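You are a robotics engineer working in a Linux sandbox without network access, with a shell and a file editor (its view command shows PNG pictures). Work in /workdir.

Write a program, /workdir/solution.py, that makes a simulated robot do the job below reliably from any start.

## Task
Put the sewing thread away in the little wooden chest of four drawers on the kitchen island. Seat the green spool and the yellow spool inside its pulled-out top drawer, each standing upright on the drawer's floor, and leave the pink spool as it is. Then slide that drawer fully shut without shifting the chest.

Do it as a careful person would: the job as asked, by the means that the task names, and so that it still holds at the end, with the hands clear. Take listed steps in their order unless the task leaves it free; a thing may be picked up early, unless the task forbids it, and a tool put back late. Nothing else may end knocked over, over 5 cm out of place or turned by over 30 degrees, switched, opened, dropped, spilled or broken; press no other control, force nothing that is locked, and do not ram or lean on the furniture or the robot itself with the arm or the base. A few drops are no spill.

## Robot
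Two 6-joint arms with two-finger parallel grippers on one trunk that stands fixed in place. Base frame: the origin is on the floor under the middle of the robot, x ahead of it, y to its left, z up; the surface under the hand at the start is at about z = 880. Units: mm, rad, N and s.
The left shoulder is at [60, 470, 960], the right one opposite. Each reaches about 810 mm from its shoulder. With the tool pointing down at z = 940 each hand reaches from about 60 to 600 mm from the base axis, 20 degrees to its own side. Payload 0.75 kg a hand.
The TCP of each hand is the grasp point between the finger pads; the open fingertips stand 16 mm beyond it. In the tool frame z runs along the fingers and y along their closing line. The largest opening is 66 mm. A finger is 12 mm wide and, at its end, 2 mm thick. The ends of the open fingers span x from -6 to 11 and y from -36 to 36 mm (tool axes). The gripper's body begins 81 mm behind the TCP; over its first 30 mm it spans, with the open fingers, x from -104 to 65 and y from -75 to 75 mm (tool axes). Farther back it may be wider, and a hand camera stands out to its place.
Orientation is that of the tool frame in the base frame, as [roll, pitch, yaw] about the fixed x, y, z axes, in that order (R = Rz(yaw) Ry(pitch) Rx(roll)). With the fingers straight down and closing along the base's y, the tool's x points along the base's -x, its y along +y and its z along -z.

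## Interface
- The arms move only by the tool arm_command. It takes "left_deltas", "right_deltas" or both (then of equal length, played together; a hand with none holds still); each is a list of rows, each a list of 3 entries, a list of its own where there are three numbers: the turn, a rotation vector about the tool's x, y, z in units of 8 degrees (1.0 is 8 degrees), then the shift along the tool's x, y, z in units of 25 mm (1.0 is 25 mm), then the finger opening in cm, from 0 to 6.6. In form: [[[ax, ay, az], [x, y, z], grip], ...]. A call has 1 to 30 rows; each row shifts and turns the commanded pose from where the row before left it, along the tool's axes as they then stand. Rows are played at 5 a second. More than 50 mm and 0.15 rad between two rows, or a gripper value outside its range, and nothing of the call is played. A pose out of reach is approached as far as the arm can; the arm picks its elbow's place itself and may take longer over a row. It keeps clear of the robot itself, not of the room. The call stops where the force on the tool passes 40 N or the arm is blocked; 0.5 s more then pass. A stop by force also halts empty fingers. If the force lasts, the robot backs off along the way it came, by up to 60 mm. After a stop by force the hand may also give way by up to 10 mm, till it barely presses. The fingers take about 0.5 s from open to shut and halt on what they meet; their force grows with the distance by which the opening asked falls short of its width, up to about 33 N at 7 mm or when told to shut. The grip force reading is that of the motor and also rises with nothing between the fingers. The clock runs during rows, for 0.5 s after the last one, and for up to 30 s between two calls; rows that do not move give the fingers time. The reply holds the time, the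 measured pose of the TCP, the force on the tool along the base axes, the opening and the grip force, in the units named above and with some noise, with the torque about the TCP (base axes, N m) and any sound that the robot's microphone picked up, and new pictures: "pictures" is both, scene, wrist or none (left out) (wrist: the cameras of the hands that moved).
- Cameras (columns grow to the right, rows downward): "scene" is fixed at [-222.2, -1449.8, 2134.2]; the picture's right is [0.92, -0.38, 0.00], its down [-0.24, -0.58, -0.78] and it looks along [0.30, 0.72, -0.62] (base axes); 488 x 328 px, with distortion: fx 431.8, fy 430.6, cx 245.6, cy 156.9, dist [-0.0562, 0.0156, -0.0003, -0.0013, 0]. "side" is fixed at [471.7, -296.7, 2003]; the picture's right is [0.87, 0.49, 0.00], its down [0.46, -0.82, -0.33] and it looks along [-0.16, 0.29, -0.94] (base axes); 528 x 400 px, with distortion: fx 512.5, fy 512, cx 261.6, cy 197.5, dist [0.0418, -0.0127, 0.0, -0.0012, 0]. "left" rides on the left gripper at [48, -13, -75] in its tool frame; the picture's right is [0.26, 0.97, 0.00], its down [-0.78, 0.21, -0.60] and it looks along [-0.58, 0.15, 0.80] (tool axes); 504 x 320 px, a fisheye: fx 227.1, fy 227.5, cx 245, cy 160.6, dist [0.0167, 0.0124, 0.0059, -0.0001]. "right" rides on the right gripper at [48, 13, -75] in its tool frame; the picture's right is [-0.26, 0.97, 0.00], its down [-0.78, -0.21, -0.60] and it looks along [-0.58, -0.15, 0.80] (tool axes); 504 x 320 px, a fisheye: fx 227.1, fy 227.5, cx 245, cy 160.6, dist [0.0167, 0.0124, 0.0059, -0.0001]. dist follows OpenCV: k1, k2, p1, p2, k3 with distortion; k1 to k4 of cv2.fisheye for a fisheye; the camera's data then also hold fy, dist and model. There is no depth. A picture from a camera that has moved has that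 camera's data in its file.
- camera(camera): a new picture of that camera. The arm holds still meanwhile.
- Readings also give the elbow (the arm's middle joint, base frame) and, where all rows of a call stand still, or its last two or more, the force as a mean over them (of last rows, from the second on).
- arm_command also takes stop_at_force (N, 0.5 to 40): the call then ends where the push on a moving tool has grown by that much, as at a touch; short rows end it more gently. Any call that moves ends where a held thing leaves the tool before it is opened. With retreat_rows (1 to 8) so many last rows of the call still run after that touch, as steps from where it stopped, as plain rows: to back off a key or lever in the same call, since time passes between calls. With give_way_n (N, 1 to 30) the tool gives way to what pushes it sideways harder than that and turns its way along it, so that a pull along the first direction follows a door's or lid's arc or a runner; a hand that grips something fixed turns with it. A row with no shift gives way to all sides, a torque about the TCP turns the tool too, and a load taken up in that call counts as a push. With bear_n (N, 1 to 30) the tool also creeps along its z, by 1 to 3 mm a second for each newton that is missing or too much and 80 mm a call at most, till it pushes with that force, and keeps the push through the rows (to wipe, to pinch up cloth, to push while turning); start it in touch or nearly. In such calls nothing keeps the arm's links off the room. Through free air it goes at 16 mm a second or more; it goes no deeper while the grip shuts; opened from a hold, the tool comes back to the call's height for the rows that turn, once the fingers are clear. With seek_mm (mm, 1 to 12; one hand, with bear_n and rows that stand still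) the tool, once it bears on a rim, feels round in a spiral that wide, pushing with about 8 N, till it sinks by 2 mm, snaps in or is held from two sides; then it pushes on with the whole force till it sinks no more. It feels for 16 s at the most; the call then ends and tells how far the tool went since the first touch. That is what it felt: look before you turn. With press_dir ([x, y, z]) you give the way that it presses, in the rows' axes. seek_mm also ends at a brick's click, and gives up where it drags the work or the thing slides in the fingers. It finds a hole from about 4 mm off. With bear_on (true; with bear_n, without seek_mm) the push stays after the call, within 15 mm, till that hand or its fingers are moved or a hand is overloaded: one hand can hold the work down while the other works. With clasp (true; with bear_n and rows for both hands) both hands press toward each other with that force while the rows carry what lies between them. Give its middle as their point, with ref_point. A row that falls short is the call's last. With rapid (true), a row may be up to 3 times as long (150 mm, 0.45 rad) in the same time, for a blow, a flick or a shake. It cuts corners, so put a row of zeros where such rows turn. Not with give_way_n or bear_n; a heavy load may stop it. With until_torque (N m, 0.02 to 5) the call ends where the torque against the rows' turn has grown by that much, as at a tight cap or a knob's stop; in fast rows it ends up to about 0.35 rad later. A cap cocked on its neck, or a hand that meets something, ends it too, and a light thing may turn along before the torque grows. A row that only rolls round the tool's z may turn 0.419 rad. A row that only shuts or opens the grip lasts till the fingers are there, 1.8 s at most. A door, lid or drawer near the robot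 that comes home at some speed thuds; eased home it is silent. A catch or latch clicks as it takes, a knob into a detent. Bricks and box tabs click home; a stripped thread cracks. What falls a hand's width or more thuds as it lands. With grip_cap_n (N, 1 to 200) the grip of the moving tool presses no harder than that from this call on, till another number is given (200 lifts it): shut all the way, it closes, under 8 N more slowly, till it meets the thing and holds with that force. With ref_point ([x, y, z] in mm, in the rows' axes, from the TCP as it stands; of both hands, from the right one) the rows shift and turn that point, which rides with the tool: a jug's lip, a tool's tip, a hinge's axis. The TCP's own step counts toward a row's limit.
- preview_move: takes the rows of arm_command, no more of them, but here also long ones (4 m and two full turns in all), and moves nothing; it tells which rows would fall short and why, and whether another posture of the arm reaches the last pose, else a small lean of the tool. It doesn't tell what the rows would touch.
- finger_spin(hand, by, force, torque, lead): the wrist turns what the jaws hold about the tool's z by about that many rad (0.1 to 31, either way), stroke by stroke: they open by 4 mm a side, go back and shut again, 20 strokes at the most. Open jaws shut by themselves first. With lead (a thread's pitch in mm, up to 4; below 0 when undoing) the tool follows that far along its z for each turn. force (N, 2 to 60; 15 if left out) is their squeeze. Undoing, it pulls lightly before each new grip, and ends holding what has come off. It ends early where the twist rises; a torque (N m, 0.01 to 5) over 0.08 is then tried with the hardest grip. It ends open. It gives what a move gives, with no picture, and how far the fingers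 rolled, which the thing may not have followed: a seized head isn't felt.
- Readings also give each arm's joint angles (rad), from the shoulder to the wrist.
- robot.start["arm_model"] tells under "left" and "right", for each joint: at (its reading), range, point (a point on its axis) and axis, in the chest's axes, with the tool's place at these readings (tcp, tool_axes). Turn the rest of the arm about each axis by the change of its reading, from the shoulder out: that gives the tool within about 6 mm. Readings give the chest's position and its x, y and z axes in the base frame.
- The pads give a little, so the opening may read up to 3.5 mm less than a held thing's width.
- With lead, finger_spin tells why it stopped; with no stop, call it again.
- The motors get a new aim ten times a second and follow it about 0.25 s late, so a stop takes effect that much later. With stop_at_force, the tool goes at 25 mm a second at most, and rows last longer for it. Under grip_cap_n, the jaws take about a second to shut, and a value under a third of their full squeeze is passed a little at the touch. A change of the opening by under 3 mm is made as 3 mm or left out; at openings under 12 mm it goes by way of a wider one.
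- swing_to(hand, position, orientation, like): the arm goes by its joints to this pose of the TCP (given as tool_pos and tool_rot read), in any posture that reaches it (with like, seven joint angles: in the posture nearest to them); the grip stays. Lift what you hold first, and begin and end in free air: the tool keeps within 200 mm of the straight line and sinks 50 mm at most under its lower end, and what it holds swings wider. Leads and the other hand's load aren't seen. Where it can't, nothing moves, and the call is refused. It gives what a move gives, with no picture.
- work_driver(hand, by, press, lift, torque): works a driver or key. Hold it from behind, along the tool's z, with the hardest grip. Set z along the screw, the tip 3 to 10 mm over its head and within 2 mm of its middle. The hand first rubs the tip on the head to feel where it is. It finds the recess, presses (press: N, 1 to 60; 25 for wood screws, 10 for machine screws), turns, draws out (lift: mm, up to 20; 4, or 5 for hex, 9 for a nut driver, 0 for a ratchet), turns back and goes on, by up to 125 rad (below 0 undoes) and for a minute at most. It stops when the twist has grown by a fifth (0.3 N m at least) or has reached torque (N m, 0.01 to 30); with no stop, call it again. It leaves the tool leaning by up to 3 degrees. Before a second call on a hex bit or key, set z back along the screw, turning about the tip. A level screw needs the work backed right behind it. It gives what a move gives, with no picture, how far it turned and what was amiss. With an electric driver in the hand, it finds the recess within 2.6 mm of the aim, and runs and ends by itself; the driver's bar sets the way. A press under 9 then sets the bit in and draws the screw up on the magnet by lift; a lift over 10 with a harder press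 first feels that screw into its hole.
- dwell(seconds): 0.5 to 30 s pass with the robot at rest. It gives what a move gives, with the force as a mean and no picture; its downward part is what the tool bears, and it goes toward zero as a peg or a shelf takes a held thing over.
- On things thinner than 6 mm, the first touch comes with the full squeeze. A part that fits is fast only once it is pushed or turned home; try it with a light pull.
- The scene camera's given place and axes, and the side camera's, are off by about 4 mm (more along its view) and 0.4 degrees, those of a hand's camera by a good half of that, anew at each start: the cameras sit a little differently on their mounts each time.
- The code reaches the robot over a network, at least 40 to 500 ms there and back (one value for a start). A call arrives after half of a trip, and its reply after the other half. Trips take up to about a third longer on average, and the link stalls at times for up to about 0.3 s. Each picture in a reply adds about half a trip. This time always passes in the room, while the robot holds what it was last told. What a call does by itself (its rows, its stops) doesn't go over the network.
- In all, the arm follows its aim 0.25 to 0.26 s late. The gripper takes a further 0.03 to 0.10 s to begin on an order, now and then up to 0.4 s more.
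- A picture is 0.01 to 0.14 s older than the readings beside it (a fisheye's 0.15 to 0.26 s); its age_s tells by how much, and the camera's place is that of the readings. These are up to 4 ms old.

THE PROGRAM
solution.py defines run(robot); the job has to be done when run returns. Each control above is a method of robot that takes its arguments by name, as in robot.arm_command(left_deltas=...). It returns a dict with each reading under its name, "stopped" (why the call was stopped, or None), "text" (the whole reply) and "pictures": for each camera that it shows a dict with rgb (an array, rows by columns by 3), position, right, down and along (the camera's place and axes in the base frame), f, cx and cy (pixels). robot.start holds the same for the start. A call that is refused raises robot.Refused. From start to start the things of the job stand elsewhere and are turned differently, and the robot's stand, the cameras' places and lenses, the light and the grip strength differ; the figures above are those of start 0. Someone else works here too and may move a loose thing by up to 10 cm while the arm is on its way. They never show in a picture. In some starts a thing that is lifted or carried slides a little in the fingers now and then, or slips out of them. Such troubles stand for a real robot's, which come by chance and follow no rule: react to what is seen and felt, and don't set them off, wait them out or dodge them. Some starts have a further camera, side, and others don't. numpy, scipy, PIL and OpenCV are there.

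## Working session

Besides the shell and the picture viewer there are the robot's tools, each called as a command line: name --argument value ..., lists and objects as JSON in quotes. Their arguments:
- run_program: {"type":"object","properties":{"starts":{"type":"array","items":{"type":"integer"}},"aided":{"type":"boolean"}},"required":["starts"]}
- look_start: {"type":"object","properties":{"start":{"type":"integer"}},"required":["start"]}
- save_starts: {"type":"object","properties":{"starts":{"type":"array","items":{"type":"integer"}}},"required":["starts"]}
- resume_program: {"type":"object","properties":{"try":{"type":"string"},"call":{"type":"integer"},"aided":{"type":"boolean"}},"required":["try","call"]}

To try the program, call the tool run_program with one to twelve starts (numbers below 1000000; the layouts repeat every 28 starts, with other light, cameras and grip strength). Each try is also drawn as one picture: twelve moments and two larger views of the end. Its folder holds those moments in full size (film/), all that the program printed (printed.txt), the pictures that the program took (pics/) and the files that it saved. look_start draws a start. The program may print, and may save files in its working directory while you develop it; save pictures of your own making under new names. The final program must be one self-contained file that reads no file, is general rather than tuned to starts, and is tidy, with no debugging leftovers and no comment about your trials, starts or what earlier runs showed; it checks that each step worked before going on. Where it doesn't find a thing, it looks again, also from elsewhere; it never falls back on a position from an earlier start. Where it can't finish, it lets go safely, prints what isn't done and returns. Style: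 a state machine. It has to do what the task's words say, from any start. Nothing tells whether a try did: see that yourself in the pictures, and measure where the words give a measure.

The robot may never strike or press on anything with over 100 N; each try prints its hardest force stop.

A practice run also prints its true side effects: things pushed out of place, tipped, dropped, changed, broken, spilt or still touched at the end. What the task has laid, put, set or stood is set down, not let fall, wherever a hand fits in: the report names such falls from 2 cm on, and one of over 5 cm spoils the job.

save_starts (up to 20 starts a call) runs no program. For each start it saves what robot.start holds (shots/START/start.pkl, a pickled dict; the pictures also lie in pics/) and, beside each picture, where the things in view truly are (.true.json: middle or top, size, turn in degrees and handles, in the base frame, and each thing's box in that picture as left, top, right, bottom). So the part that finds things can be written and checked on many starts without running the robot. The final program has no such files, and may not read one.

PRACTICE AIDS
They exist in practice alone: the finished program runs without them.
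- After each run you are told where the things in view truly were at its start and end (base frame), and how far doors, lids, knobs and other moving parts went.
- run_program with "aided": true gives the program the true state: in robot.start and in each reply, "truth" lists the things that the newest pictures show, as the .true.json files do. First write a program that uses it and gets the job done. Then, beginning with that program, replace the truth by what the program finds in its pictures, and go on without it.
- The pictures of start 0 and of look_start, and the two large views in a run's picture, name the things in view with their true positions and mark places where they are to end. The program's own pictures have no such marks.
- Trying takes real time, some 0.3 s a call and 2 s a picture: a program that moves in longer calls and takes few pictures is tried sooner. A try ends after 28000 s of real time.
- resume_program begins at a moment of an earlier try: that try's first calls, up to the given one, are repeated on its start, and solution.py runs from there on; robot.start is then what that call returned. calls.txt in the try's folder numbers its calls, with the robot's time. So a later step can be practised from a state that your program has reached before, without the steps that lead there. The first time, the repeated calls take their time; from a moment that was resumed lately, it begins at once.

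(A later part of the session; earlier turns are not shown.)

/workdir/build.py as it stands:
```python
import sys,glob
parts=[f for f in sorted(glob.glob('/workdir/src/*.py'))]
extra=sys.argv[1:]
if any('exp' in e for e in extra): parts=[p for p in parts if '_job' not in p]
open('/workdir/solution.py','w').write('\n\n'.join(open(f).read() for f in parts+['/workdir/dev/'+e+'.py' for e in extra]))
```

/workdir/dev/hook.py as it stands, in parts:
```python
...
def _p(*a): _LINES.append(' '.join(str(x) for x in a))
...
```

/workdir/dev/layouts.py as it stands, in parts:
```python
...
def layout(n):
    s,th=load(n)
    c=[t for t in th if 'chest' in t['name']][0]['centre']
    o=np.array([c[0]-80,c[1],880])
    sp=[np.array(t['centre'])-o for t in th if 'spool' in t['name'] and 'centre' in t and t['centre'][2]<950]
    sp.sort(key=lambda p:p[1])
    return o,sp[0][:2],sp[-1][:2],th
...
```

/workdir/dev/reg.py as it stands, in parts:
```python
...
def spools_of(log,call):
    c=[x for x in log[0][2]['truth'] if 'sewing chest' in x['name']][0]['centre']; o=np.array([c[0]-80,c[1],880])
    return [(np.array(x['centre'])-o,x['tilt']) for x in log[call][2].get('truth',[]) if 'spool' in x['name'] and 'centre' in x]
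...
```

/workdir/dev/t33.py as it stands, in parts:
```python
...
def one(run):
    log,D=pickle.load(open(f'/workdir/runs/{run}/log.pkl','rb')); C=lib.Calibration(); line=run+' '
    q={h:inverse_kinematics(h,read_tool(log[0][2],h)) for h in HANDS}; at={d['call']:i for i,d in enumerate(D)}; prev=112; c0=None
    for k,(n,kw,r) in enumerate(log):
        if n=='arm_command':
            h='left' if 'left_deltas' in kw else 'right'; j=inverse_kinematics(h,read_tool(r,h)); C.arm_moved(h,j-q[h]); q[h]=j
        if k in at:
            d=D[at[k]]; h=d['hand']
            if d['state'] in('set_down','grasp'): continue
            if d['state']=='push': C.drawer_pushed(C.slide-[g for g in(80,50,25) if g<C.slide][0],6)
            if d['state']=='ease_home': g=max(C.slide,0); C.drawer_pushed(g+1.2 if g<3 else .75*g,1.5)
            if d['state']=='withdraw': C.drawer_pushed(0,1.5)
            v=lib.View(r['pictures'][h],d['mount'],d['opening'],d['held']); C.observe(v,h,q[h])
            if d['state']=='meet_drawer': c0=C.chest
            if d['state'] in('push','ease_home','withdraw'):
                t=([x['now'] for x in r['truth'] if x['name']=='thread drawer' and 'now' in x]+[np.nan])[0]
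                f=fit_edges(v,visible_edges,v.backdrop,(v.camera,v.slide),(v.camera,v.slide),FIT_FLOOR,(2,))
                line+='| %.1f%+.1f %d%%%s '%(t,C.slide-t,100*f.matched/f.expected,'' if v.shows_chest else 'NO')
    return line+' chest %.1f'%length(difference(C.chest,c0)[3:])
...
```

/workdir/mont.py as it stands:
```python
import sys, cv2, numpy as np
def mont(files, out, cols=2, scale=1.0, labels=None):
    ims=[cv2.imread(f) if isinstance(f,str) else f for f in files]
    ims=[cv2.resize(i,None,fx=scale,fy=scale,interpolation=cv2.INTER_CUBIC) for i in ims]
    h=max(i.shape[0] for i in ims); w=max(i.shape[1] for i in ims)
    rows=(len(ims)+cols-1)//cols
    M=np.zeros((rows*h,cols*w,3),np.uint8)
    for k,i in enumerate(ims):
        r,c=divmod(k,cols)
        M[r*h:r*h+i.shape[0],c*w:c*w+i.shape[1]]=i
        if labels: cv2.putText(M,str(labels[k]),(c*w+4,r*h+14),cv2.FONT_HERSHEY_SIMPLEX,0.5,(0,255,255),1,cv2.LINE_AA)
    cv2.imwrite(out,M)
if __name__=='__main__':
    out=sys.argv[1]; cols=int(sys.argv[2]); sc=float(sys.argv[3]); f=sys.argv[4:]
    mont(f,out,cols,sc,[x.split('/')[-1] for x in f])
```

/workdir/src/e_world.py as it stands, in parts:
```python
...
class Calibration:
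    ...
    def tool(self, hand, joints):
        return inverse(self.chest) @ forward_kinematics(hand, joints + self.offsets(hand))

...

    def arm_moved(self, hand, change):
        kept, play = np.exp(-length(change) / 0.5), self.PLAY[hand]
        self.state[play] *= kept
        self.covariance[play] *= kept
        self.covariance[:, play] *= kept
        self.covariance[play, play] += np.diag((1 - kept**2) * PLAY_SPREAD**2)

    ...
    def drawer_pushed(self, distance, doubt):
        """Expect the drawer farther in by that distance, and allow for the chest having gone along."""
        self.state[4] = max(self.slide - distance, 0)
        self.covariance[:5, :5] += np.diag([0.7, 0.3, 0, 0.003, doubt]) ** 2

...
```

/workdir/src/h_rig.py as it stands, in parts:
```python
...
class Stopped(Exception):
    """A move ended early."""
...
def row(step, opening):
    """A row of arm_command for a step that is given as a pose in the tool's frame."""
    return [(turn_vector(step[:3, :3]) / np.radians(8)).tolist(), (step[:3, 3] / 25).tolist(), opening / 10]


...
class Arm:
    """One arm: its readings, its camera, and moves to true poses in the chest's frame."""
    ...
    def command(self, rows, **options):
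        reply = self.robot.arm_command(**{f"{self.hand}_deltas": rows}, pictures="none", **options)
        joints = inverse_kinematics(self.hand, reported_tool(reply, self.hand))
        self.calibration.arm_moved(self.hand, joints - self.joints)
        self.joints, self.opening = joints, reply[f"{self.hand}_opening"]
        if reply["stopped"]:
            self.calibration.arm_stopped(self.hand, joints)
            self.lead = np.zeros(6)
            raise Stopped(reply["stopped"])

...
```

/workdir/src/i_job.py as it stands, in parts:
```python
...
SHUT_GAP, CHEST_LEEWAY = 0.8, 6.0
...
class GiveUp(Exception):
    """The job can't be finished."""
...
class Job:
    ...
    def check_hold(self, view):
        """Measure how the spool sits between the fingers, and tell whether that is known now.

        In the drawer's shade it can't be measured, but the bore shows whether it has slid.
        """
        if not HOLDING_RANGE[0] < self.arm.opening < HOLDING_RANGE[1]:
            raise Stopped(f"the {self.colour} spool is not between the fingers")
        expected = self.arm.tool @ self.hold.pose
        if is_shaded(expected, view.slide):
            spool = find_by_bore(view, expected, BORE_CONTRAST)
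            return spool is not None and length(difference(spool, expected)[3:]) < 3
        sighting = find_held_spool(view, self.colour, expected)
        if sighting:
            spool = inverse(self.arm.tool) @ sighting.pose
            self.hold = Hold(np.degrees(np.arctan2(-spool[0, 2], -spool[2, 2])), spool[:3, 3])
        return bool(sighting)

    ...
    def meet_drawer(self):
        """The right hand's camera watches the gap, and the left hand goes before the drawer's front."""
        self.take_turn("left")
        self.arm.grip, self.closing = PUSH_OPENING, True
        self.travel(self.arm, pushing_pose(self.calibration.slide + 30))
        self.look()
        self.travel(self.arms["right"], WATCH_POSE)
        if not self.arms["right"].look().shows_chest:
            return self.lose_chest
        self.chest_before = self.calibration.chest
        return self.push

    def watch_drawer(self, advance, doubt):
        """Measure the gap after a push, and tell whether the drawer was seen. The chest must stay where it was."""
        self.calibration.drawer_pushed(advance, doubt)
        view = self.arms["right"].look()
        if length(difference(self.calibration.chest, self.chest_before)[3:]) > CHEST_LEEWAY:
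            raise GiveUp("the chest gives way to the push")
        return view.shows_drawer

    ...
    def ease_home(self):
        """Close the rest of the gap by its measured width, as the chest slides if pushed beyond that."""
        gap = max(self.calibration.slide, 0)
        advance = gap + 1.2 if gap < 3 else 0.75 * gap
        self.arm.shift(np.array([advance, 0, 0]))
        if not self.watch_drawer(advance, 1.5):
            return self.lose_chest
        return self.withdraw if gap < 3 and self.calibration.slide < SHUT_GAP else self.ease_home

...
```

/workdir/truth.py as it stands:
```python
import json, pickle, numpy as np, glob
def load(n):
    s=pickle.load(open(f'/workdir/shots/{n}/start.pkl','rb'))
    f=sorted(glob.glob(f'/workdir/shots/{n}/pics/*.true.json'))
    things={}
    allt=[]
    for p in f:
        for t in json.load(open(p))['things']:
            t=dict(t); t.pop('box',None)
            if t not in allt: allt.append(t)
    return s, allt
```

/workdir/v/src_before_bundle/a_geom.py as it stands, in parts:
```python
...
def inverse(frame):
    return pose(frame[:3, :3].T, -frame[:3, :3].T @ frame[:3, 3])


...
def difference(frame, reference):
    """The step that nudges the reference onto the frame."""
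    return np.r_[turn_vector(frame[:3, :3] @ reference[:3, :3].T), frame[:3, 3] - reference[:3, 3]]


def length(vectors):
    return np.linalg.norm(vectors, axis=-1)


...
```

View /workdir/v/m.png

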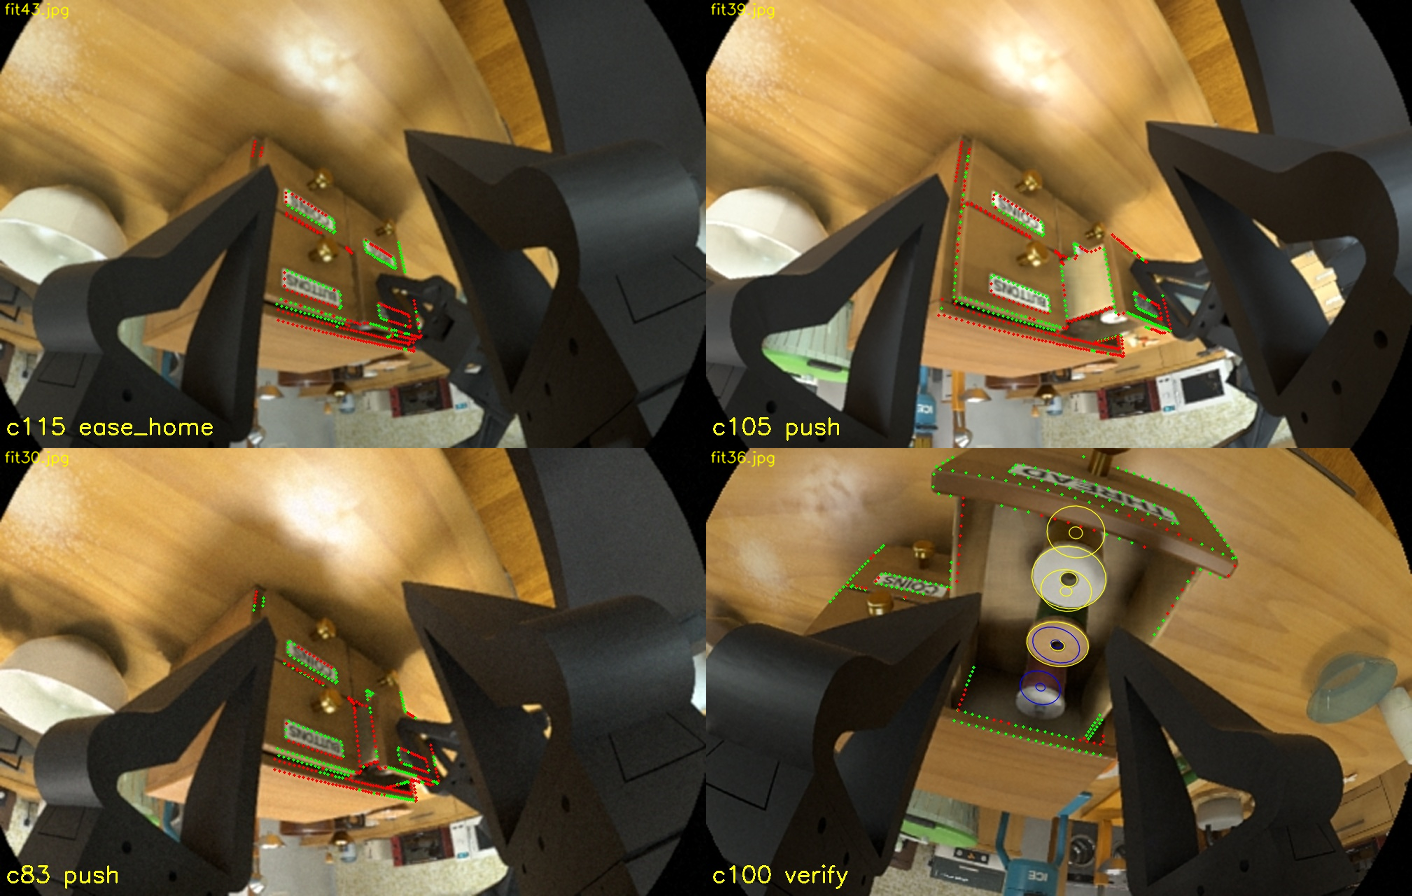

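```bash
cd /workdir && cat > dev/sub.py <<'E'
def sub(path,*pairs):
    s=open(path).read()
    for a,b in pairs:
        assert s.count(a)==1,(path,a,s.count(a))
        s=s.replace(a,b)
    open(path,'w').write(s)
E
python3 - <<'E'
import sys; sys.path.insert(0,'dev')
from sub import sub
sub('src/e_world.py',
 ("    def arm_moved(self, hand, change):\n        kept, play = np.exp(-length(change) / 0.5), self.PLAY[hand]","    def arm_moved(self, hand, angle):\n        kept, play = np.exp(-angle / 0.5), self.PLAY[hand]"),
 ('''        """Expect the drawer farther in by that distance, and allow for the chest having gone along."""
''','''        """Expect the drawer farther in by that distance; allow for the chest and the watching arm having moved."""
        self.arm_moved("right", 0.05)
'''))
sub('src/h_rig.py',("arm_moved(self.hand, joints - self.joints)","arm_moved(self.hand, length(joints - self.joints))"))
sub('src/i_job.py',
 ('''        if sighting:
            spool = inverse(self.arm.tool) @ sighting.pose
''','''        slid = sighting and difference(sighting.pose, expected)
        if sighting and (length(slid[3:]) > 2.0 or length(slid[:3]) > 0.06):
            spool = inverse(self.arm.tool) @ sighting.pose
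'''),
 ('''        self.chest_before = self.calibration.chest
''','''        if self.chest_before is not None:
            self.check_chest(3 * CHEST_LEEWAY)
        self.chest_before = self.calibration.chest
'''),
 ('''        if length(difference(self.calibration.chest, self.chest_before)[3:]) > CHEST_LEEWAY:
            raise GiveUp("the chest gives way to the push")
''','''        self.check_chest(CHEST_LEEWAY)
'''),
 ('''    def watch_drawer(self''','''    def check_chest(self, leeway):
        if length(difference(self.calibration.chest, self.chest_before)[3:]) > leeway:
            raise GiveUp("the chest gives way to the push")

    def watch_drawer(self'''))
for f in ('dev/calib_eval.py','dev/t33.py'): sub(f,("C.arm_moved(h,j-q[h])","C.arm_moved(h,length(j-q[h]))"))
sub('dev/t33.py',("[g for g in(80,50,25) if g<C.slide][0]","[g for g in(80,50,25) if g<C.slide-12][0]"))
E
cd dev;  export OMP_NUM_THREADS=1 OPENBLAS_NUM_THREADS=1; python3 t33.py 012 011_start9 011_start8
```

```text
011_start8 | 80.9-0.9 66% | 45.6+2.5 70% | 23.3+1.0 65% | 4.9+0.4 73% | 0.7+0.3 74% | -0.0-0.2 71% | 0.0-0.1 80%  chest 1.1
011_start9 | 77.5+2.5 58% | 42.2+1.1 63% | 17.4+1.7 61% | 4.5-0.0 70% | 0.6-0.0 72% | -0.0+0.2 70% | -0.0-0.1 78%  chest 0.7
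012_start40 | 79.3+0.7 72% | 46.5+0.9 71% | 22.6-0.1 64% | 5.2-0.3 72% | 0.8-0.2 70% | -0.0-0.2 70% | 0.0-0.0 82%  chest 0.2
012_start41 | 78.4+1.2 71% | 45.9-1.3 73% | 20.4-0.1 66% | 6.6-1.0 75% | 3.2-1.5 72% | -0.0-0.1 69% | 0.0-0.3 82%  chest 0.5
012_start42 | 80.3-0.3 74% | 47.0+0.8 75% | 22.3+1.2 70% | 5.2+0.1 75% | 1.9-0.6 76% | -0.0-0.2 72% | 0.0-0.2 83%  chest 1.1
012_start43 | 77.9+2.1 72% | 45.3+1.2 74% | 20.3+1.3 70% | 6.1-0.6 75% | 2.7-1.0 75% | 0.1-0.1 73% | 0.0-0.1 81%  chest 0.4
012_start44 | 79.7+0.9 77% | 46.8+0.8 75% | 21.5+1.0 71% | 5.3-0.2 74% | 1.5-0.4 71% | -0.0-0.3 69% | 0.0-0.0 80%  chest 0.4
012_start45 | 84.7-4.1 75% | 46.9+0.9 72% | 22.7+0.4 69% | 5.0+0.0 72% | 1.7-0.5 72% | -0.0+0.2 67% | -0.0-0.0 80%  chest 0.5
012_start46 | 79.3+0.7 66% | 45.0+3.2 73% | 20.2+1.0 64% | 4.8+0.2 72% | 0.8+0.5 72% | -0.0-0.1 71% | 0.0+0.1 80%  chest 0.7
012_start47 | 78.3+0.7 72% | 46.9+0.6 71% | 21.8+0.9 67% | 5.8-0.2 72% | 1.4-0.2 70% | -0.0-0.1 67% | 0.0+0.1 80%  chest 0.7
```

```bash
cd /workdir && sed -i 's/advance = gap + 1.2 if gap < 3/advance = gap + 2.0 if gap < 3/' src/i_job.py && cat > dev/drop.py <<'E'
# development: lets a carried spool fall once, to practise the recovery
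_follow2=Arm.follow
_DROP={}
def _fd(arm,path,pace):
    job=arm.robot.job
    if not _DROP:
        rng=np.random.default_rng(int(abs(arm.robot.start['left_ft_force'][0]*1000+arm.robot.start['pictures']['left']['rgb'].sum())))
        _DROP.update(n=int(rng.choice(DROP_AT)),colour=str(rng.choice(DROP_COLOURS)),share=rng.uniform(*DROP_SHARE),seen=0,done=False); _p('DROP PLAN',_DROP)
    if job.hold and arm is job.arm and job.colour==_DROP['colour'] and not _DROP['done']:
        _DROP['seen']+=1
        if _DROP['seen']==_DROP['n']:
            _DROP['done']=True
            _follow2(arm,path[:max(1,int(len(path)*_DROP['share']))],pace)
            arm.command([row(np.eye(4),40.)]*3+[row(np.eye(4),arm.grip)]*2); _p('DROPPED',arm.tool[:3,3])
            raise Stopped('slipped')
    _follow2(arm,path,pace)
Arm.follow=_fd
DROP_AT,DROP_COLOURS,DROP_SHARE=(2,3),('green','yellow'),(0.1,0.9)
E
python3 build.py hook && python3 -c "import solution"
```

```text
(no output)
```

run_program --starts '[1028,1029,1030,1031,1032,1033,1034,1035]' --aided true

```text
start 1028: the program ran to its end; ended at 163 s after 101 calls; force stops 0; side effects: none; picture: runs/013_start1028/film.png
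truly, at the start (base frame, mm): thread spool middle [342.0, -141.0, 901.0], turned -97.0 degrees; thread drawer top [381.0, 50.0, 959.0], turned -90.0 degrees; thread spool middle [344.0, 187.0, 901.0], turned 3.0 degrees; thread drawer middle [357.0, 50.0, 976.0], slid to 112.0 (shut 0.0, open 112.0); thread spool middle [421.0, 58.0, 981.0], turned 180.0 degrees; buttons drawer middle [469.0, -50.0, 976.0], slid to 0.0 (shut 0.0, open 112.0); button middle [493.0, -50.0, 962.0], turned 180.0 degrees; coins drawer middle [469.0, -50.0, 911.0], slid to 0.0 (shut 0.0, open 112.0); pegs drawer middle [469.0, 50.0, 911.0], slid to 0.0 (shut 0.0, open 112.0); little sewing chest middle [500.0, 0.0, 953.0], turned -90.0 degrees; ice dish middle [400.0, 400.0, 898.0], turned 90.0 degrees; seasoning top drawer middle [388.0, 220.0, 729.0], slid to 0.0 (shut 0.0, open 276.0); tableware top drawer middle [390.0, -220.0, 748.0], slid to 0.0 (shut 0.0, open 276.0); white radish piece middle [400.0, 550.0, 930.0], turned 90.0 degrees; mandarin half middle [680.0, 188.0, 902.0], turned 90.0 degrees; yuzu half middle [680.0, 132.0, 902.0], turned 90.0 degrees
truly, at the end (base frame, mm): thread spool middle [479.0, 54.0, 981.0], turned -83.0 degrees; thread spool middle [442.0, 52.0, 981.0], turned 74.0 degrees; thread drawer middle [469.0, 50.0, 976.0], slid to 0.0 (shut 0.0, open 112.0); ice dish middle [400.0, 400.0, 898.0], turned 90.0 degrees; white radish piece middle [400.0, 550.0, 930.0], turned 90.0 degrees; vacuum pump middle [388.0, 700.0, 1039.0], slid to -0.0 (shut 0.0, open 34.0); buttons drawer middle [469.0, -50.0, 976.0], slid to 0.0 (shut 0.0, open 112.0); vacuum keeper lid middle [403.0, 700.0, 975.0], turned to -0.0 degrees (shut 0.0, open 100.0); tableware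 top drawer middle [390.0, -220.0, 748.0], slid to 0.0 (shut 0.0, open 276.0); coins drawer middle [469.0, -50.0, 911.0], slid to 0.0 (shut 0.0, open 112.0); pegs drawer middle [469.0, 50.0, 911.0], slid to 0.0 (shut 0.0, open 112.0); release valve button middle [424.0, 722.0, 981.0], slid to -0.0 (shut 0.0, open 3.0); thread spool middle [533.0, 58.0, 981.0], turned 180.0 degrees
truly, parts that move: thread drawer slides from 0 (shut) to 112 (open) mm: 112 at the start, -0 to 112 on the way, 0 at the end; buttons drawer slides from 0 (shut) to 112 (open) mm: 0 at the start, 0 to 0 on the way, 0 at the end; coins drawer slides from 0 (shut) to 112 (open) mm: 0 at the start, 0 to 0 on the way, 0 at the end; pegs drawer slides from 0 (shut) to 112 (open) mm: 0 at the start, 0 to 0 on the way, 0 at the end; seasoning top drawer slides from 0 (shut) to 276 (open) mm: 0 at the start, 0 to 0 on the way, 0 at the end; tableware top drawer slides from 0 (shut) to 276 (open) mm: 0 at the start, 0 to 0 on the way, 0 at the end; vacuum keeper lid turns from 0 (shut) to 100 (open) degrees: -0 at the start, -0 to -0 on the way, -0 at the end; tableware second drawer slides from 0 (shut) to 276 (open) mm: 0 at the start, 0 to 0 on the way, 0 at the end
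Done: both spools stand in the drawer, and it is shut.
surv reac gras miss sear reac gras carr set_ rele veri reac gras carr set_ rele veri insp meet push ease ease ease with fini

start 1029: the program ran to its end; ended at 158 s after 90 calls; force stops 0; side effects: none; picture: runs/013_start1029/film.png
truly, at the start (base frame, mm): thread spool middle [469.0, -155.0, 901.0], turned -124.0 degrees; thread drawer top [381.0, 50.0, 959.0], turned -90.0 degrees; thread spool middle [349.0, 185.0, 901.0], turned -45.0 degrees; thread drawer middle [357.0, 50.0, 976.0], slid to 112.0 (shut 0.0, open 112.0); thread spool middle [421.0, 58.0, 981.0], turned 180.0 degrees; pegs drawer middle [469.0, 50.0, 911.0], slid to 0.0 (shut 0.0, open 112.0); ice dish middle [400.0, 400.0, 898.0], turned 90.0 degrees; little sewing chest middle [500.0, 0.0, 953.0], turned -90.0 degrees; buttons drawer middle [469.0, -50.0, 976.0], slid to 0.0 (shut 0.0, open 112.0); takoyaki dumpling middle [618.0, -664.0, 898.0], turned 92.0 degrees; takoyaki dumpling middle [625.0, -713.0, 901.0], turned 94.0 degrees; takoyaki dumpling middle [634.0, -749.0, 900.0], turned 88.0 degrees; oblong plate middle [630.0, -730.0, 888.0], turned 90.0 degrees; coins drawer middle [469.0, -50.0, 911.0], slid to 0.0 (shut 0.0, open 112.0); tea top drawer middle [388.0, -660.0, 729.0], slid to 0.0 (shut 0.0, open 276.0); takoyaki dumpling middle [634.0, -803.0, 901.0], turned 89.0 degrees
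truly, at the end (base frame, mm): thread spool middle [479.0, 54.0, 981.0], turned -91.0 degrees; thread spool middle [440.0, 50.0, 981.0], turned 35.0 degrees; thread drawer middle [469.0, 50.0, 976.0], slid to 0.0 (shut 0.0, open 112.0); ice dish middle [400.0, 400.0, 898.0], turned 90.0 degrees; white radish piece middle [400.0, 550.0, 930.0], turned 90.0 degrees; vacuum pump middle [388.0, 700.0, 1039.0], slid to -0.0 (shut 0.0, open 34.0); buttons drawer middle [469.0, -50.0, 976.0], slid to 0.0 (shut 0.0, open 112.0); vacuum keeper lid middle [403.0, 700.0, 975.0], turned to -0.0 degrees (shut 0.0, open 100.0); tableware top drawer middle [390.0, -220.0, 748.0], slid to 0.0 (shut 0.0, open 276.0); coins drawer middle [469.0, -50.0, 911.0], slid to 0.0 (shut 0.0, open 112.0); pegs drawer middle [469.0, 50.0, 911.0], slid to 0.0 (shut 0.0, open 112.0); release valve button middle [424.0, 722.0, 981.0], slid to -0.0 (shut 0.0, open 3.0)
truly, parts that move: thread drawer slides from 0 (shut) to 112 (open) mm: 112 at the start, -0 to 112 on the way, 0 at the end; pegs drawer slides from 0 (shut) to 112 (open) mm: 0 at the start, 0 to 0 on the way, 0 at the end; buttons drawer slides from 0 (shut) to 112 (open) mm: 0 at the start, 0 to 0 on the way, 0 at the end; coins drawer slides from 0 (shut) to 112 (open) mm: 0 at the start, 0 to 0 on the way, 0 at the end; tea top drawer slides from 0 (shut) to 276 (open) mm: 0 at the start, 0 to 0 on the way, 0 at the end; seasoning top drawer slides from 0 (shut) to 276 (open) mm: 0 at the start, 0 to 0 on the way, 0 at the end; tableware top drawer slides from 0 (shut) to 276 (open) mm: 0 at the start, 0 to 0 on the way, 0 at the end; tableware second drawer slides from 0 (shut) to 276 (open) mm: 0 at the start, 0 to 0 on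 the way, 0 at the end
Done: both spools stand in the drawer, and it is shut.
surv reac miss sear reac gras carr set_ rele veri reac gras carr set_ rele veri insp meet push ease ease ease with fini

start 1030: the program ran to its end; ended at 176 s after 99 calls; force stops 0; side effects: none; picture: runs/013_start1030/film.png
truly, at the start (base frame, mm): thread spool middle [377.0, -41.0, 901.0], turned 117.0 degrees; thread drawer top [431.0, 50.0, 959.0], turned -90.0 degrees; thread spool middle [364.0, 107.0, 901.0], turned 177.0 degrees; thread drawer middle [407.0, 50.0, 976.0], slid to 112.0 (shut 0.0, open 112.0); thread spool middle [471.0, 58.0, 981.0], turned 180.0 degrees; buttons drawer middle [519.0, -50.0, 976.0], slid to 0.0 (shut 0.0, open 112.0); pegs drawer middle [519.0, 50.0, 911.0], slid to 0.0 (shut 0.0, open 112.0); coins drawer middle [519.0, -50.0, 911.0], slid to 0.0 (shut 0.0, open 112.0); little sewing chest middle [550.0, 0.0, 953.0], turned -90.0 degrees; ice dish middle [450.0, 400.0, 898.0], turned 90.0 degrees; seasoning top drawer middle [438.0, 220.0, 729.0], slid to 0.0 (shut 0.0, open 276.0); tableware top drawer middle [440.0, -220.0, 748.0], slid to 0.0 (shut 0.0, open 276.0); white radish piece middle [450.0, 550.0, 930.0], turned 90.0 degrees
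truly, at the end (base frame, mm): thread spool middle [421.0, 57.0, 981.0], turned 127.0 degrees; thread drawer top [431.0, 50.0, 959.0], turned -90.0 degrees; thread spool middle [387.0, 10.0, 901.0], turned 176.0 degrees; thread drawer middle [407.0, 50.0, 976.0], slid to 112.0 (shut 0.0, open 112.0); ice dish middle [450.0, 400.0, 898.0], turned 90.0 degrees; white radish piece middle [450.0, 550.0, 930.0], turned 90.0 degrees; thread spool middle [471.0, 58.0, 981.0], turned -180.0 degrees; buttons drawer middle [519.0, -50.0, 976.0], slid to 0.0 (shut 0.0, open 112.0); tableware top drawer middle [440.0, -220.0, 748.0], slid to 0.0 (shut 0.0, open 276.0); coins drawer middle [519.0, -50.0, 911.0], slid to 0.0 (shut 0.0, open 112.0); pegs drawer middle [519.0, 50.0, 911.0], slid to 0.0 (shut 0.0, open 112.0)
truly, parts that move: thread drawer slides from 0 (shut) to 112 (open) mm: 112 at the start, 112 to 112 on the way, 112 at the end; buttons drawer slides from 0 (shut) to 112 (open) mm: 0 at the start, 0 to 0 on the way, 0 at the end; pegs drawer slides from 0 (shut) to 112 (open) mm: 0 at the start, 0 to 0 on the way, 0 at the end; coins drawer slides from 0 (shut) to 112 (open) mm: 0 at the start, 0 to 0 on the way, 0 at the end; seasoning top drawer slides from 0 (shut) to 276 (open) mm: 0 at the start, 0 to 0 on the way, 0 at the end; tableware top drawer slides from 0 (shut) to 276 (open) mm: 0 at the start, 0 to 0 on the way, 0 at the end; tableware second drawer slides from 0 (shut) to 276 (open) mm: 0 at the start, 0 to 0 on the way, 0 at the end; vacuum pump slides from 0 (shut) to 34 (open) mm: -0 at the start, -0 to -0 on the way, -0 at the end
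Not done, as the step 'choose' fails again and again: the yellow spool is not seated; the drawer is not shut.
surv reac gras carr set_ carr set_ rele veri reac gras miss sear reac sear reac sear reac sear reac sear reac sear reac sear reac sear reac sear reac sear reac sear reac sear reac sear reac sear reac sear reac sear reac sear reac sear reac sear give fini

start 1031: the program ran to its end; ended at 148 s after 91 calls; force stops 0; side effects: none; picture: runs/013_start1031/film.png
truly, at the start (base frame, mm): thread spool middle [314.0, -111.0, 901.0], turned 99.0 degrees; thread drawer top [381.0, 0.0, 959.0], turned -90.0 degrees; thread spool middle [459.0, 178.0, 901.0], turned 122.0 degrees; thread drawer middle [357.0, 0.0, 976.0], slid to 112.0 (shut 0.0, open 112.0); thread spool middle [421.0, 8.0, 981.0], turned 180.0 degrees; buttons drawer middle [469.0, -100.0, 976.0], slid to 0.0 (shut 0.0, open 112.0); coins drawer middle [469.0, -100.0, 911.0], slid to 0.0 (shut 0.0, open 112.0); ice dish middle [400.0, 350.0, 898.0], turned 90.0 degrees; little sewing chest middle [500.0, -50.0, 953.0], turned -90.0 degrees; pegs drawer middle [469.0, 0.0, 911.0], slid to 0.0 (shut 0.0, open 112.0); seasoning top drawer middle [388.0, 170.0, 729.0], slid to 0.0 (shut 0.0, open 276.0); white radish piece middle [400.0, 500.0, 930.0], turned 90.0 degrees; tableware top drawer middle [390.0, -270.0, 748.0], slid to 0.0 (shut 0.0, open 276.0); pickling cucumber middle [671.0, 248.0, 903.0], turned 90.0 degrees; mandarin half middle [680.0, 138.0, 902.0], turned 90.0 degrees; pickling cucumber middle [671.0, 294.0, 903.0], turned 82.0 degrees
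truly, at the end (base frame, mm): thread spool middle [483.0, 6.0, 981.0], turned 119.0 degrees; thread spool middle [445.0, -1.0, 981.0], turned 152.0 degrees; thread drawer middle [469.0, 0.0, 976.0], slid to 0.0 (shut 0.0, open 112.0); ice dish middle [400.0, 350.0, 898.0], turned 90.0 degrees; white radish piece middle [400.0, 500.0, 930.0], turned 90.0 degrees; vacuum pump middle [388.0, 650.0, 1039.0], slid to -0.0 (shut 0.0, open 34.0); buttons drawer middle [469.0, -100.0, 976.0], slid to 0.0 (shut 0.0, open 112.0); vacuum keeper lid middle [403.0, 650.0, 975.0], turned to -0.0 degrees (shut 0.0, open 100.0); tableware top drawer middle [390.0, -270.0, 748.0], slid to 0.0 (shut 0.0, open 276.0); coins drawer middle [469.0, -100.0, 911.0], slid to 0.0 (shut 0.0, open 112.0); pegs drawer middle [469.0, 0.0, 911.0], slid to 0.0 (shut 0.0, open 112.0)
truly, parts that move: thread drawer slides from 0 (shut) to 112 (open) mm: 112 at the start, -0 to 112 on the way, 0 at the end; buttons drawer slides from 0 (shut) to 112 (open) mm: 0 at the start, 0 to 0 on the way, 0 at the end; coins drawer slides from 0 (shut) to 112 (open) mm: 0 at the start, 0 to 0 on the way, 0 at the end; pegs drawer slides from 0 (shut) to 112 (open) mm: 0 at the start, 0 to 0 on the way, 0 at the end; seasoning top drawer slides from 0 (shut) to 276 (open) mm: 0 at the start, 0 to 0 on the way, 0 at the end; tableware top drawer slides from 0 (shut) to 276 (open) mm: 0 at the start, 0 to 0 on the way, 0 at the end; vacuum pump slides from 0 (shut) to 34 (open) mm: -0 at the start, -0 to -0 on the way, -0 at the end; vacuum keeper lid turns from 0 (shut) to 100 (open) degrees: -0 at the start, -0 to -0 on the way, -0 at the end
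Done: both spools stand in the drawer, and it is shut.
surv reac reac reac gras carr set_ rele veri reac gras carr set_ rele veri insp meet push ease ease ease with fini

start 1032: the program ran to its end; ended at 242 s after 149 calls; force stops 0; side effects: none; picture: runs/013_start1032/film.png
truly, at the start (base frame, mm): thread spool middle [528.0, -153.0, 901.0], turned 81.0 degrees; thread drawer top [431.0, 100.0, 959.0], turned -90.0 degrees; thread spool middle [396.0, 150.0, 901.0], turned 93.0 degrees; thread drawer middle [407.0, 100.0, 976.0], slid to 112.0 (shut 0.0, open 112.0); thread spool middle [471.0, 108.0, 981.0], turned 180.0 degrees; ice dish middle [450.0, 450.0, 898.0], turned 90.0 degrees; pegs drawer middle [519.0, 100.0, 911.0], slid to -0.0 (shut 0.0, open 112.0); little sewing chest middle [550.0, 50.0, 953.0], turned -90.0 degrees; buttons drawer middle [519.0, 0.0, 976.0], slid to 0.0 (shut 0.0, open 112.0); takoyaki dumpling middle [675.0, -663.0, 901.0], turned 94.0 degrees; takoyaki dumpling middle [668.0, -614.0, 898.0], turned 92.0 degrees; coins drawer middle [519.0, 0.0, 911.0], slid to 0.0 (shut 0.0, open 112.0); white radish piece middle [450.0, 600.0, 930.0], turned 90.0 degrees; tea top drawer middle [438.0, -610.0, 729.0], slid to 0.0 (shut 0.0, open 276.0); seasoning top drawer middle [438.0, 270.0, 729.0], slid to 0.0 (shut 0.0, open 276.0); takoyaki dumpling middle [684.0, -699.0, 900.0], turned 88.0 degrees
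truly, at the end (base frame, mm): thread spool middle [536.0, 83.0, 981.0], turned 42.0 degrees; thread spool middle [518.0, 115.0, 981.0], turned 89.0 degrees; thread drawer middle [520.0, 100.0, 976.0], slid to -0.0 (shut 0.0, open 112.0); ice dish middle [450.0, 450.0, 898.0], turned 90.0 degrees; white radish piece middle [450.0, 600.0, 930.0], turned 90.0 degrees; vacuum pump middle [438.0, 750.0, 1039.0], slid to -0.0 (shut 0.0, open 34.0); buttons drawer middle [519.0, 0.0, 976.0], slid to 0.0 (shut 0.0, open 112.0); vacuum keeper lid middle [453.0, 750.0, 975.0], turned to -0.0 degrees (shut 0.0, open 100.0); tableware top drawer middle [440.0, -170.0, 748.0], slid to 0.0 (shut 0.0, open 276.0); coins drawer middle [519.0, 0.0, 911.0], slid to 0.0 (shut 0.0, open 112.0); pegs drawer middle [520.0, 100.0, 911.0], slid to 0.0 (shut 0.0, open 112.0); thread spool middle [584.0, 108.0, 981.0], turned 180.0 degrees; release valve button middle [474.0, 772.0, 981.0], slid to -0.0 (shut 0.0, open 3.0)
truly, parts that move: thread drawer slides from 0 (shut) to 112 (open) mm: 112 at the start, -0 to 112 on the way, -0 at the end; pegs drawer slides from 0 (shut) to 112 (open) mm: -0 at the start, -0 to -0 on the way, 0 at the end; buttons drawer slides from 0 (shut) to 112 (open) mm: 0 at the start, 0 to 0 on the way, 0 at the end; coins drawer slides from 0 (shut) to 112 (open) mm: 0 at the start, 0 to 0 on the way, 0 at the end; tea top drawer slides from 0 (shut) to 276 (open) mm: 0 at the start, 0 to 0 on the way, 0 at the end; seasoning top drawer slides from 0 (shut) to 276 (open) mm: 0 at the start, 0 to 0 on the way, 0 at the end; tableware top drawer slides from 0 (shut) to 276 (open) mm: 0 at the start, 0 to 0 on the way, 0 at the end; tableware second drawer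 slides from 0 (shut) to 276 (open) mm: 0 at the start, 0 to 0 on the way, 0 at the end
Done: both spools stand in the drawer, and it is shut.
surv reac gras carr set_ rele veri reac gras carr set_ rele veri sear reac gras carr set_ rele veri reac gras carr set_ rele veri insp meet push ease ease ease with fini

start 1033: the program ran to its end; ended at 184 s after 86 calls; force stops 0; side effects: none; picture: runs/013_start1033/film.png
truly, at the start (base frame, mm): thread spool middle [291.0, -24.0, 901.0], turned -116.0 degrees; thread drawer top [381.0, 100.0, 959.0], turned -90.0 degrees; thread spool middle [345.0, 312.0, 901.0], turned -23.0 degrees; thread drawer middle [357.0, 100.0, 976.0], slid to 112.0 (shut 0.0, open 112.0); thread spool middle [421.0, 108.0, 981.0], turned 180.0 degrees; buttons drawer middle [469.0, 0.0, 976.0], slid to 0.0 (shut 0.0, open 112.0); button middle [493.0, 0.0, 962.0], turned 180.0 degrees; coins drawer middle [469.0, 0.0, 911.0], slid to 0.0 (shut 0.0, open 112.0); little sewing chest middle [500.0, 50.0, 953.0], turned -90.0 degrees; pegs drawer middle [469.0, 100.0, 911.0], slid to 0.0 (shut 0.0, open 112.0); ice dish middle [400.0, 450.0, 898.0], turned 90.0 degrees; seasoning top drawer middle [388.0, 270.0, 729.0], slid to 0.0 (shut 0.0, open 276.0); tableware top drawer middle [390.0, -170.0, 748.0], slid to 0.0 (shut 0.0, open 276.0); white radish piece middle [400.0, 600.0, 930.0], turned 90.0 degrees; pickling cucumber middle [671.0, 348.0, 903.0], turned 90.0 degrees; mandarin half middle [680.0, 238.0, 902.0], turned 90.0 degrees
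truly, at the end (base frame, mm): thread spool middle [480.0, 85.0, 981.0], turned 174.0 degrees; thread spool middle [445.0, 100.0, 981.0], turned -2.0 degrees; thread drawer middle [469.0, 100.0, 976.0], slid to 0.0 (shut 0.0, open 112.0); ice dish middle [400.0, 450.0, 898.0], turned 90.0 degrees; white radish piece middle [400.0, 600.0, 930.0], turned 90.0 degrees; vacuum pump middle [388.0, 750.0, 1039.0], slid to -0.0 (shut 0.0, open 34.0); buttons drawer middle [469.0, 0.0, 976.0], slid to 0.0 (shut 0.0, open 112.0); vacuum keeper lid middle [403.0, 750.0, 975.0], turned to -0.0 degrees (shut 0.0, open 100.0); tableware top drawer middle [390.0, -170.0, 748.0], slid to 0.0 (shut 0.0, open 276.0); coins drawer middle [469.0, 0.0, 911.0], slid to 0.0 (shut 0.0, open 112.0); pegs drawer middle [469.0, 100.0, 911.0], slid to 0.0 (shut 0.0, open 112.0); release valve button middle [424.0, 772.0, 981.0], slid to -0.0 (shut 0.0, open 3.0); vacuum keeper middle [400.0, 750.0, 923.0], turned 90.0 degrees; thread spool middle [533.0, 108.0, 981.0], turned 180.0 degrees
truly, parts that move: thread drawer slides from 0 (shut) to 112 (open) mm: 112 at the start, -0 to 112 on the way, 0 at the end; buttons drawer slides from 0 (shut) to 112 (open) mm: 0 at the start, 0 to 0 on the way, 0 at the end; coins drawer slides from 0 (shut) to 112 (open) mm: 0 at the start, 0 to 0 on the way, 0 at the end; pegs drawer slides from 0 (shut) to 112 (open) mm: 0 at the start, 0 to 0 on the way, 0 at the end; seasoning top drawer slides from 0 (shut) to 276 (open) mm: 0 at the start, 0 to 0 on the way, 0 at the end; tableware top drawer slides from 0 (shut) to 276 (open) mm: 0 at the start, 0 to 0 on the way, 0 at the end; tableware second drawer slides from 0 (shut) to 276 (open) mm: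 0 at the start, 0 to 0 on the way, 0 at the end; vacuum pump slides from 0 (shut) to 34 (open) mm: -0 at the start, -0 to -0 on the way, -0 at the end
Done: both spools stand in the drawer, and it is shut.
surv reac gras carr set_ rele veri reac gras carr set_ rele veri insp meet push ease ease ease with fini

start 1034: the program ran to its end; ended at 157 s after 83 calls; force stops 0; side effects: none; picture: runs/013_start1034/film.png
truly, at the start (base frame, mm): thread spool middle [344.0, -232.0, 901.0], turned 166.0 degrees; thread drawer top [381.0, 50.0, 959.0], turned -90.0 degrees; thread spool middle [361.0, 182.0, 901.0], turned -149.0 degrees; thread drawer middle [357.0, 50.0, 976.0], slid to 112.0 (shut 0.0, open 112.0); thread spool middle [421.0, 58.0, 981.0], turned 180.0 degrees; buttons drawer middle [469.0, -50.0, 976.0], slid to 0.0 (shut 0.0, open 112.0); pegs drawer middle [469.0, 50.0, 911.0], slid to 0.0 (shut 0.0, open 112.0); coins drawer middle [469.0, -50.0, 911.0], slid to 0.0 (shut 0.0, open 112.0); little sewing chest middle [500.0, 0.0, 953.0], turned -90.0 degrees; ice dish middle [400.0, 400.0, 898.0], turned 90.0 degrees; seasoning top drawer middle [388.0, 220.0, 729.0], slid to 0.0 (shut 0.0, open 276.0); tableware top drawer middle [390.0, -220.0, 748.0], slid to 0.0 (shut 0.0, open 276.0); mandarin half middle [680.0, 188.0, 902.0], turned 90.0 degrees; yuzu half middle [680.0, 132.0, 902.0], turned 90.0 degrees; small plate middle [680.0, 160.0, 891.0], turned 90.0 degrees; pickling cucumber middle [671.0, 298.0, 903.0], turned 90.0 degrees
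truly, at the end (base frame, mm): thread spool middle [478.0, 67.0, 981.0], turned -154.0 degrees; thread spool middle [463.0, 36.0, 981.0], turned 151.0 degrees; thread drawer middle [469.0, 50.0, 976.0], slid to 0.0 (shut 0.0, open 112.0); ice dish middle [400.0, 400.0, 898.0], turned 90.0 degrees; white radish piece middle [400.0, 550.0, 930.0], turned 90.0 degrees; vacuum pump middle [388.0, 700.0, 1039.0], slid to -0.0 (shut 0.0, open 34.0); buttons drawer middle [469.0, -50.0, 976.0], slid to 0.0 (shut 0.0, open 112.0); vacuum keeper lid middle [403.0, 700.0, 975.0], turned to -0.0 degrees (shut 0.0, open 100.0); tableware top drawer middle [390.0, -220.0, 748.0], slid to 0.0 (shut 0.0, open 276.0); coins drawer middle [469.0, -50.0, 911.0], slid to 0.0 (shut 0.0, open 112.0); pegs drawer middle [469.0, 50.0, 911.0], slid to 0.0 (shut 0.0, open 112.0); release valve button middle [424.0, 722.0, 981.0], slid to -0.0 (shut 0.0, open 3.0)
truly, parts that move: thread drawer slides from 0 (shut) to 112 (open) mm: 112 at the start, -0 to 112 on the way, 0 at the end; buttons drawer slides from 0 (shut) to 112 (open) mm: 0 at the start, 0 to 0 on the way, 0 at the end; pegs drawer slides from 0 (shut) to 112 (open) mm: 0 at the start, 0 to 0 on the way, 0 at the end; coins drawer slides from 0 (shut) to 112 (open) mm: 0 at the start, 0 to 0 on the way, 0 at the end; seasoning top drawer slides from 0 (shut) to 276 (open) mm: 0 at the start, 0 to 0 on the way, 0 at the end; tableware top drawer slides from 0 (shut) to 276 (open) mm: 0 at the start, 0 to 0 on the way, 0 at the end; tableware second drawer slides from 0 (shut) to 276 (open) mm: 0 at the start, 0 to 0 on the way, 0 at the end; vacuum pump slides from 0 (shut) to 34 (open) mm: -0 at the start, -0 to -0 on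 the way, -0 at the end
Done: both spools stand in the drawer, and it is shut.
surv reac gras carr set_ rele veri reac gras carr set_ rele veri insp meet push ease ease ease with fini

start 1035: the program ran to its end; ended at 217 s after 110 calls; force stops 0; side effects: none; picture: runs/013_start1035/film.png
truly, at the start (base frame, mm): thread spool middle [386.0, -304.0, 901.0], turned 118.0 degrees; thread drawer top [381.0, 50.0, 959.0], turned -90.0 degrees; thread spool middle [449.0, 160.0, 901.0], turned 143.0 degrees; thread drawer middle [357.0, 50.0, 976.0], slid to 112.0 (shut 0.0, open 112.0); thread spool middle [421.0, 58.0, 981.0], turned 180.0 degrees; buttons drawer middle [469.0, -50.0, 976.0], slid to 0.0 (shut 0.0, open 112.0); button middle [493.0, -50.0, 962.0], turned -180.0 degrees; coins drawer middle [469.0, -50.0, 911.0], slid to 0.0 (shut 0.0, open 112.0); pegs drawer middle [469.0, 50.0, 911.0], slid to 0.0 (shut 0.0, open 112.0); little sewing chest middle [500.0, 0.0, 953.0], turned -90.0 degrees; ice dish middle [400.0, 400.0, 898.0], turned 90.0 degrees; tableware top drawer middle [390.0, -220.0, 748.0], slid to 0.0 (shut 0.0, open 276.0); seasoning top drawer middle [388.0, 220.0, 729.0], slid to 0.0 (shut 0.0, open 276.0); noodle bowl middle [645.0, -200.0, 921.0], turned 90.0 degrees; lettuce heart middle [644.0, -177.0, 898.0], turned 83.0 degrees; lettuce heart middle [644.0, -212.0, 899.0], turned 89.0 degrees
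truly, at the end (base frame, mm): thread spool middle [484.0, 60.0, 981.0], turned 148.0 degrees; thread spool middle [445.0, 50.0, 981.0], turned -168.0 degrees; thread drawer middle [469.0, 50.0, 976.0], slid to 0.0 (shut 0.0, open 112.0); ice dish middle [400.0, 400.0, 898.0], turned 90.0 degrees; white radish piece middle [400.0, 550.0, 930.0], turned 90.0 degrees; vacuum pump middle [388.0, 700.0, 1039.0], slid to -0.0 (shut 0.0, open 34.0); buttons drawer middle [469.0, -50.0, 976.0], slid to 0.0 (shut 0.0, open 112.0); vacuum keeper lid middle [403.0, 700.0, 975.0], turned to -0.0 degrees (shut 0.0, open 100.0); tableware top drawer middle [390.0, -220.0, 748.0], slid to 0.0 (shut 0.0, open 276.0); coins drawer middle [469.0, -50.0, 911.0], slid to 0.0 (shut 0.0, open 112.0); pegs drawer middle [469.0, 50.0, 911.0], slid to 0.0 (shut 0.0, open 112.0)
truly, parts that move: thread drawer slides from 0 (shut) to 112 (open) mm: 112 at the start, -0 to 112 on the way, 0 at the end; buttons drawer slides from 0 (shut) to 112 (open) mm: 0 at the start, 0 to 0 on the way, 0 at the end; coins drawer slides from 0 (shut) to 112 (open) mm: 0 at the start, 0 to 0 on the way, 0 at the end; pegs drawer slides from 0 (shut) to 112 (open) mm: 0 at the start, 0 to 0 on the way, 0 at the end; tableware top drawer slides from 0 (shut) to 276 (open) mm: 0 at the start, 0 to 0 on the way, 0 at the end; seasoning top drawer slides from 0 (shut) to 276 (open) mm: 0 at the start, 0 to 0 on the way, 0 at the end; tableware second drawer slides from 0 (shut) to 276 (open) mm: 0 at the start, 0 to 0 on the way, 0 at the end; vacuum keeper lid turns from 0 (shut) to 100 (open) degrees: -0 at the start, -0 to -0 on the way, -0 at the end
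Done: both spools stand in the drawer, and it is shut.
surv reac gras carr set_ rele veri reac gras carr set_ rele veri reac gras carr set_ rele veri insp meet push ease ease ease with fini
```

```bash
cd /workdir && cat > dev/t35.py <<'E'
from lib import *
from reg import spools_of
import os
n=0
for run in sorted(os.listdir('/workdir/runs')):
    if run<'009' or not os.path.exists(f'/workdir/runs/{run}/log.pkl'): continue
    log,D=pickle.load(open(f'/workdir/runs/{run}/log.pkl','rb')); n+=1
    if 'truth' not in log[0][2]: continue
    for k,col in enumerate(('green','yellow')):
        S=[spools_of(log,d['call']) for d in D if d['colour']==col and d['state'] in('reach','grasp','search')]
        first=[i for i,d in enumerate(D) if d['colour']==col and d['held'] is not None]+[len(D)]
        S=[spools_of(log,d['call']) for d in D[:first[0]]]; S=[s[k][0] for s in S if len(s)==3]
        a=spools_of(log,0)[k][0]
        if S and length(S[-1]-a)>5: print(run,col,a[:2],'->',S[-1][:2],round(length(S[-1]-a)))
print(n)
E
cd dev; python3 t35.py; cat layouts.py; python3 - <<'E'
from layouts import layout
for n in range(28):
    o,g,y,th=layout(n); print(n,o[:2].astype(int).tolist(),[int(a) for a in g],[int(a) for a in y],end=' | ')
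E
```

```text
010_start1 yellow [-30. 163.] -> [-22. 244.] 81
010_start2 green [ -16. -156.] -> [ -65. -108.] 69
010_start5 green [-121. -122.] -> [-115. -186.] 64
011_start4 green [ -50. -197.] -> [  18. -149.] 83
012_start40 yellow [ 22. 248.] -> [-60. 287.] 91
012_start44 green [  29. -258.] -> [  16. -184.] 75
012_start45 yellow [-26. 171.] -> [ 72. 188.] 99
013_start1028 green [ -78. -141.] -> [ -37. -107.] 53
013_start1029 green [  49. -155.] -> [  46. -253.] 98
013_start1030 yellow [-106.  107.] -> [-83.  10.] 100
013_start1031 green [-106.  -61.] -> [-33. -87.] 77
29
import sys; sys.path[:0]=['/workdir']
import numpy as np
from truth import load
def layout(n):
    s,th=load(n)
    c=[t for t in th if 'chest' in t['name']][0]['centre']
    o=np.array([c[0]-80,c[1],880])
    sp=[np.array(t['centre'])-o for t in th if 'spool' in t['name'] and 'centre' in t and t['centre'][2]<950]
    sp.sort(key=lambda p:p[1])
    return o,sp[0][:2],sp[-1][:2],th
if __name__=='__main__':
    for n in range(28):
        o,g,y,th=layout(n); print(n,o[:2],'g',g,'y',y)
    names={}
    for n in range(28):
        o,g,y,th=layout(n)
        for t in th:
            if 'centre' in t and 'size' in t and t['centre'][2]>870 and 'spool' not in t['name']:
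                names.setdefault((t['name'],tuple(t['size'])),[]).append(np.array(t['centre'])-o)
    for k,v in names.items():
        v=np.array(v); print(k,len(v),v.min(0),v.max(0))
0 [420, -50] [66, -153] [-44, 267] | 1 [420, -50] [-132, -225] [-30, 163] | 2 [470, 50] [-16, -156] [-39, 138] | 3 [420, 0] [100, -220] [-112, 211] | 4 [420, -50] [-50, -197] [-81, 260] | 5 [470, 0] [-121, -122] [28, 190] | 6 [470, 0] [-37, -293] [-44, 143] | 7 [420, -50] [106, -151] [-106, 182] | 8 [470, 0] [-38, -254] [95, 165] | 9 [420, 0] [-77, -165] [-96, 94] | 10 [470, 0] [-14, -319] [75, 148] | 11 [420, 0] [-89, -281] [-33, 235] | 12 [420, 0] [10, -197] [22, 248] | 13 [420, 0] [-79, -86] [-20, 266] | 14 [420, -50] [-76, -317] [-34, 246] | 15 [420, 50] [-100, -233] [-52, 183] | 16 [420, -50] [29, -258] [-96, 96] | 17 [420, -50] [-80, -280] [-26, 171] | 18 [420, 0] [68, -181] [-34, 221] | 19 [420, 50] [-77, -158] [9, 215] | 20 [420, 0] [-78, -141] [-76, 187] | 21 [420, 0] [49, -155] [-71, 185] | 22 [470, 0] [-93, -41] [-106, 107] | 23 [420, -50] [-106, -61] [39, 228] | 24 [470, 50] [58, -203] [-74, 100] | 25 [420, 50] [-129, -74] [-75, 262] | 26 [420, 0] [-76, -232] [-59, 182] | 27 [420, 0] [-34, -304] [29, 160] | 
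```

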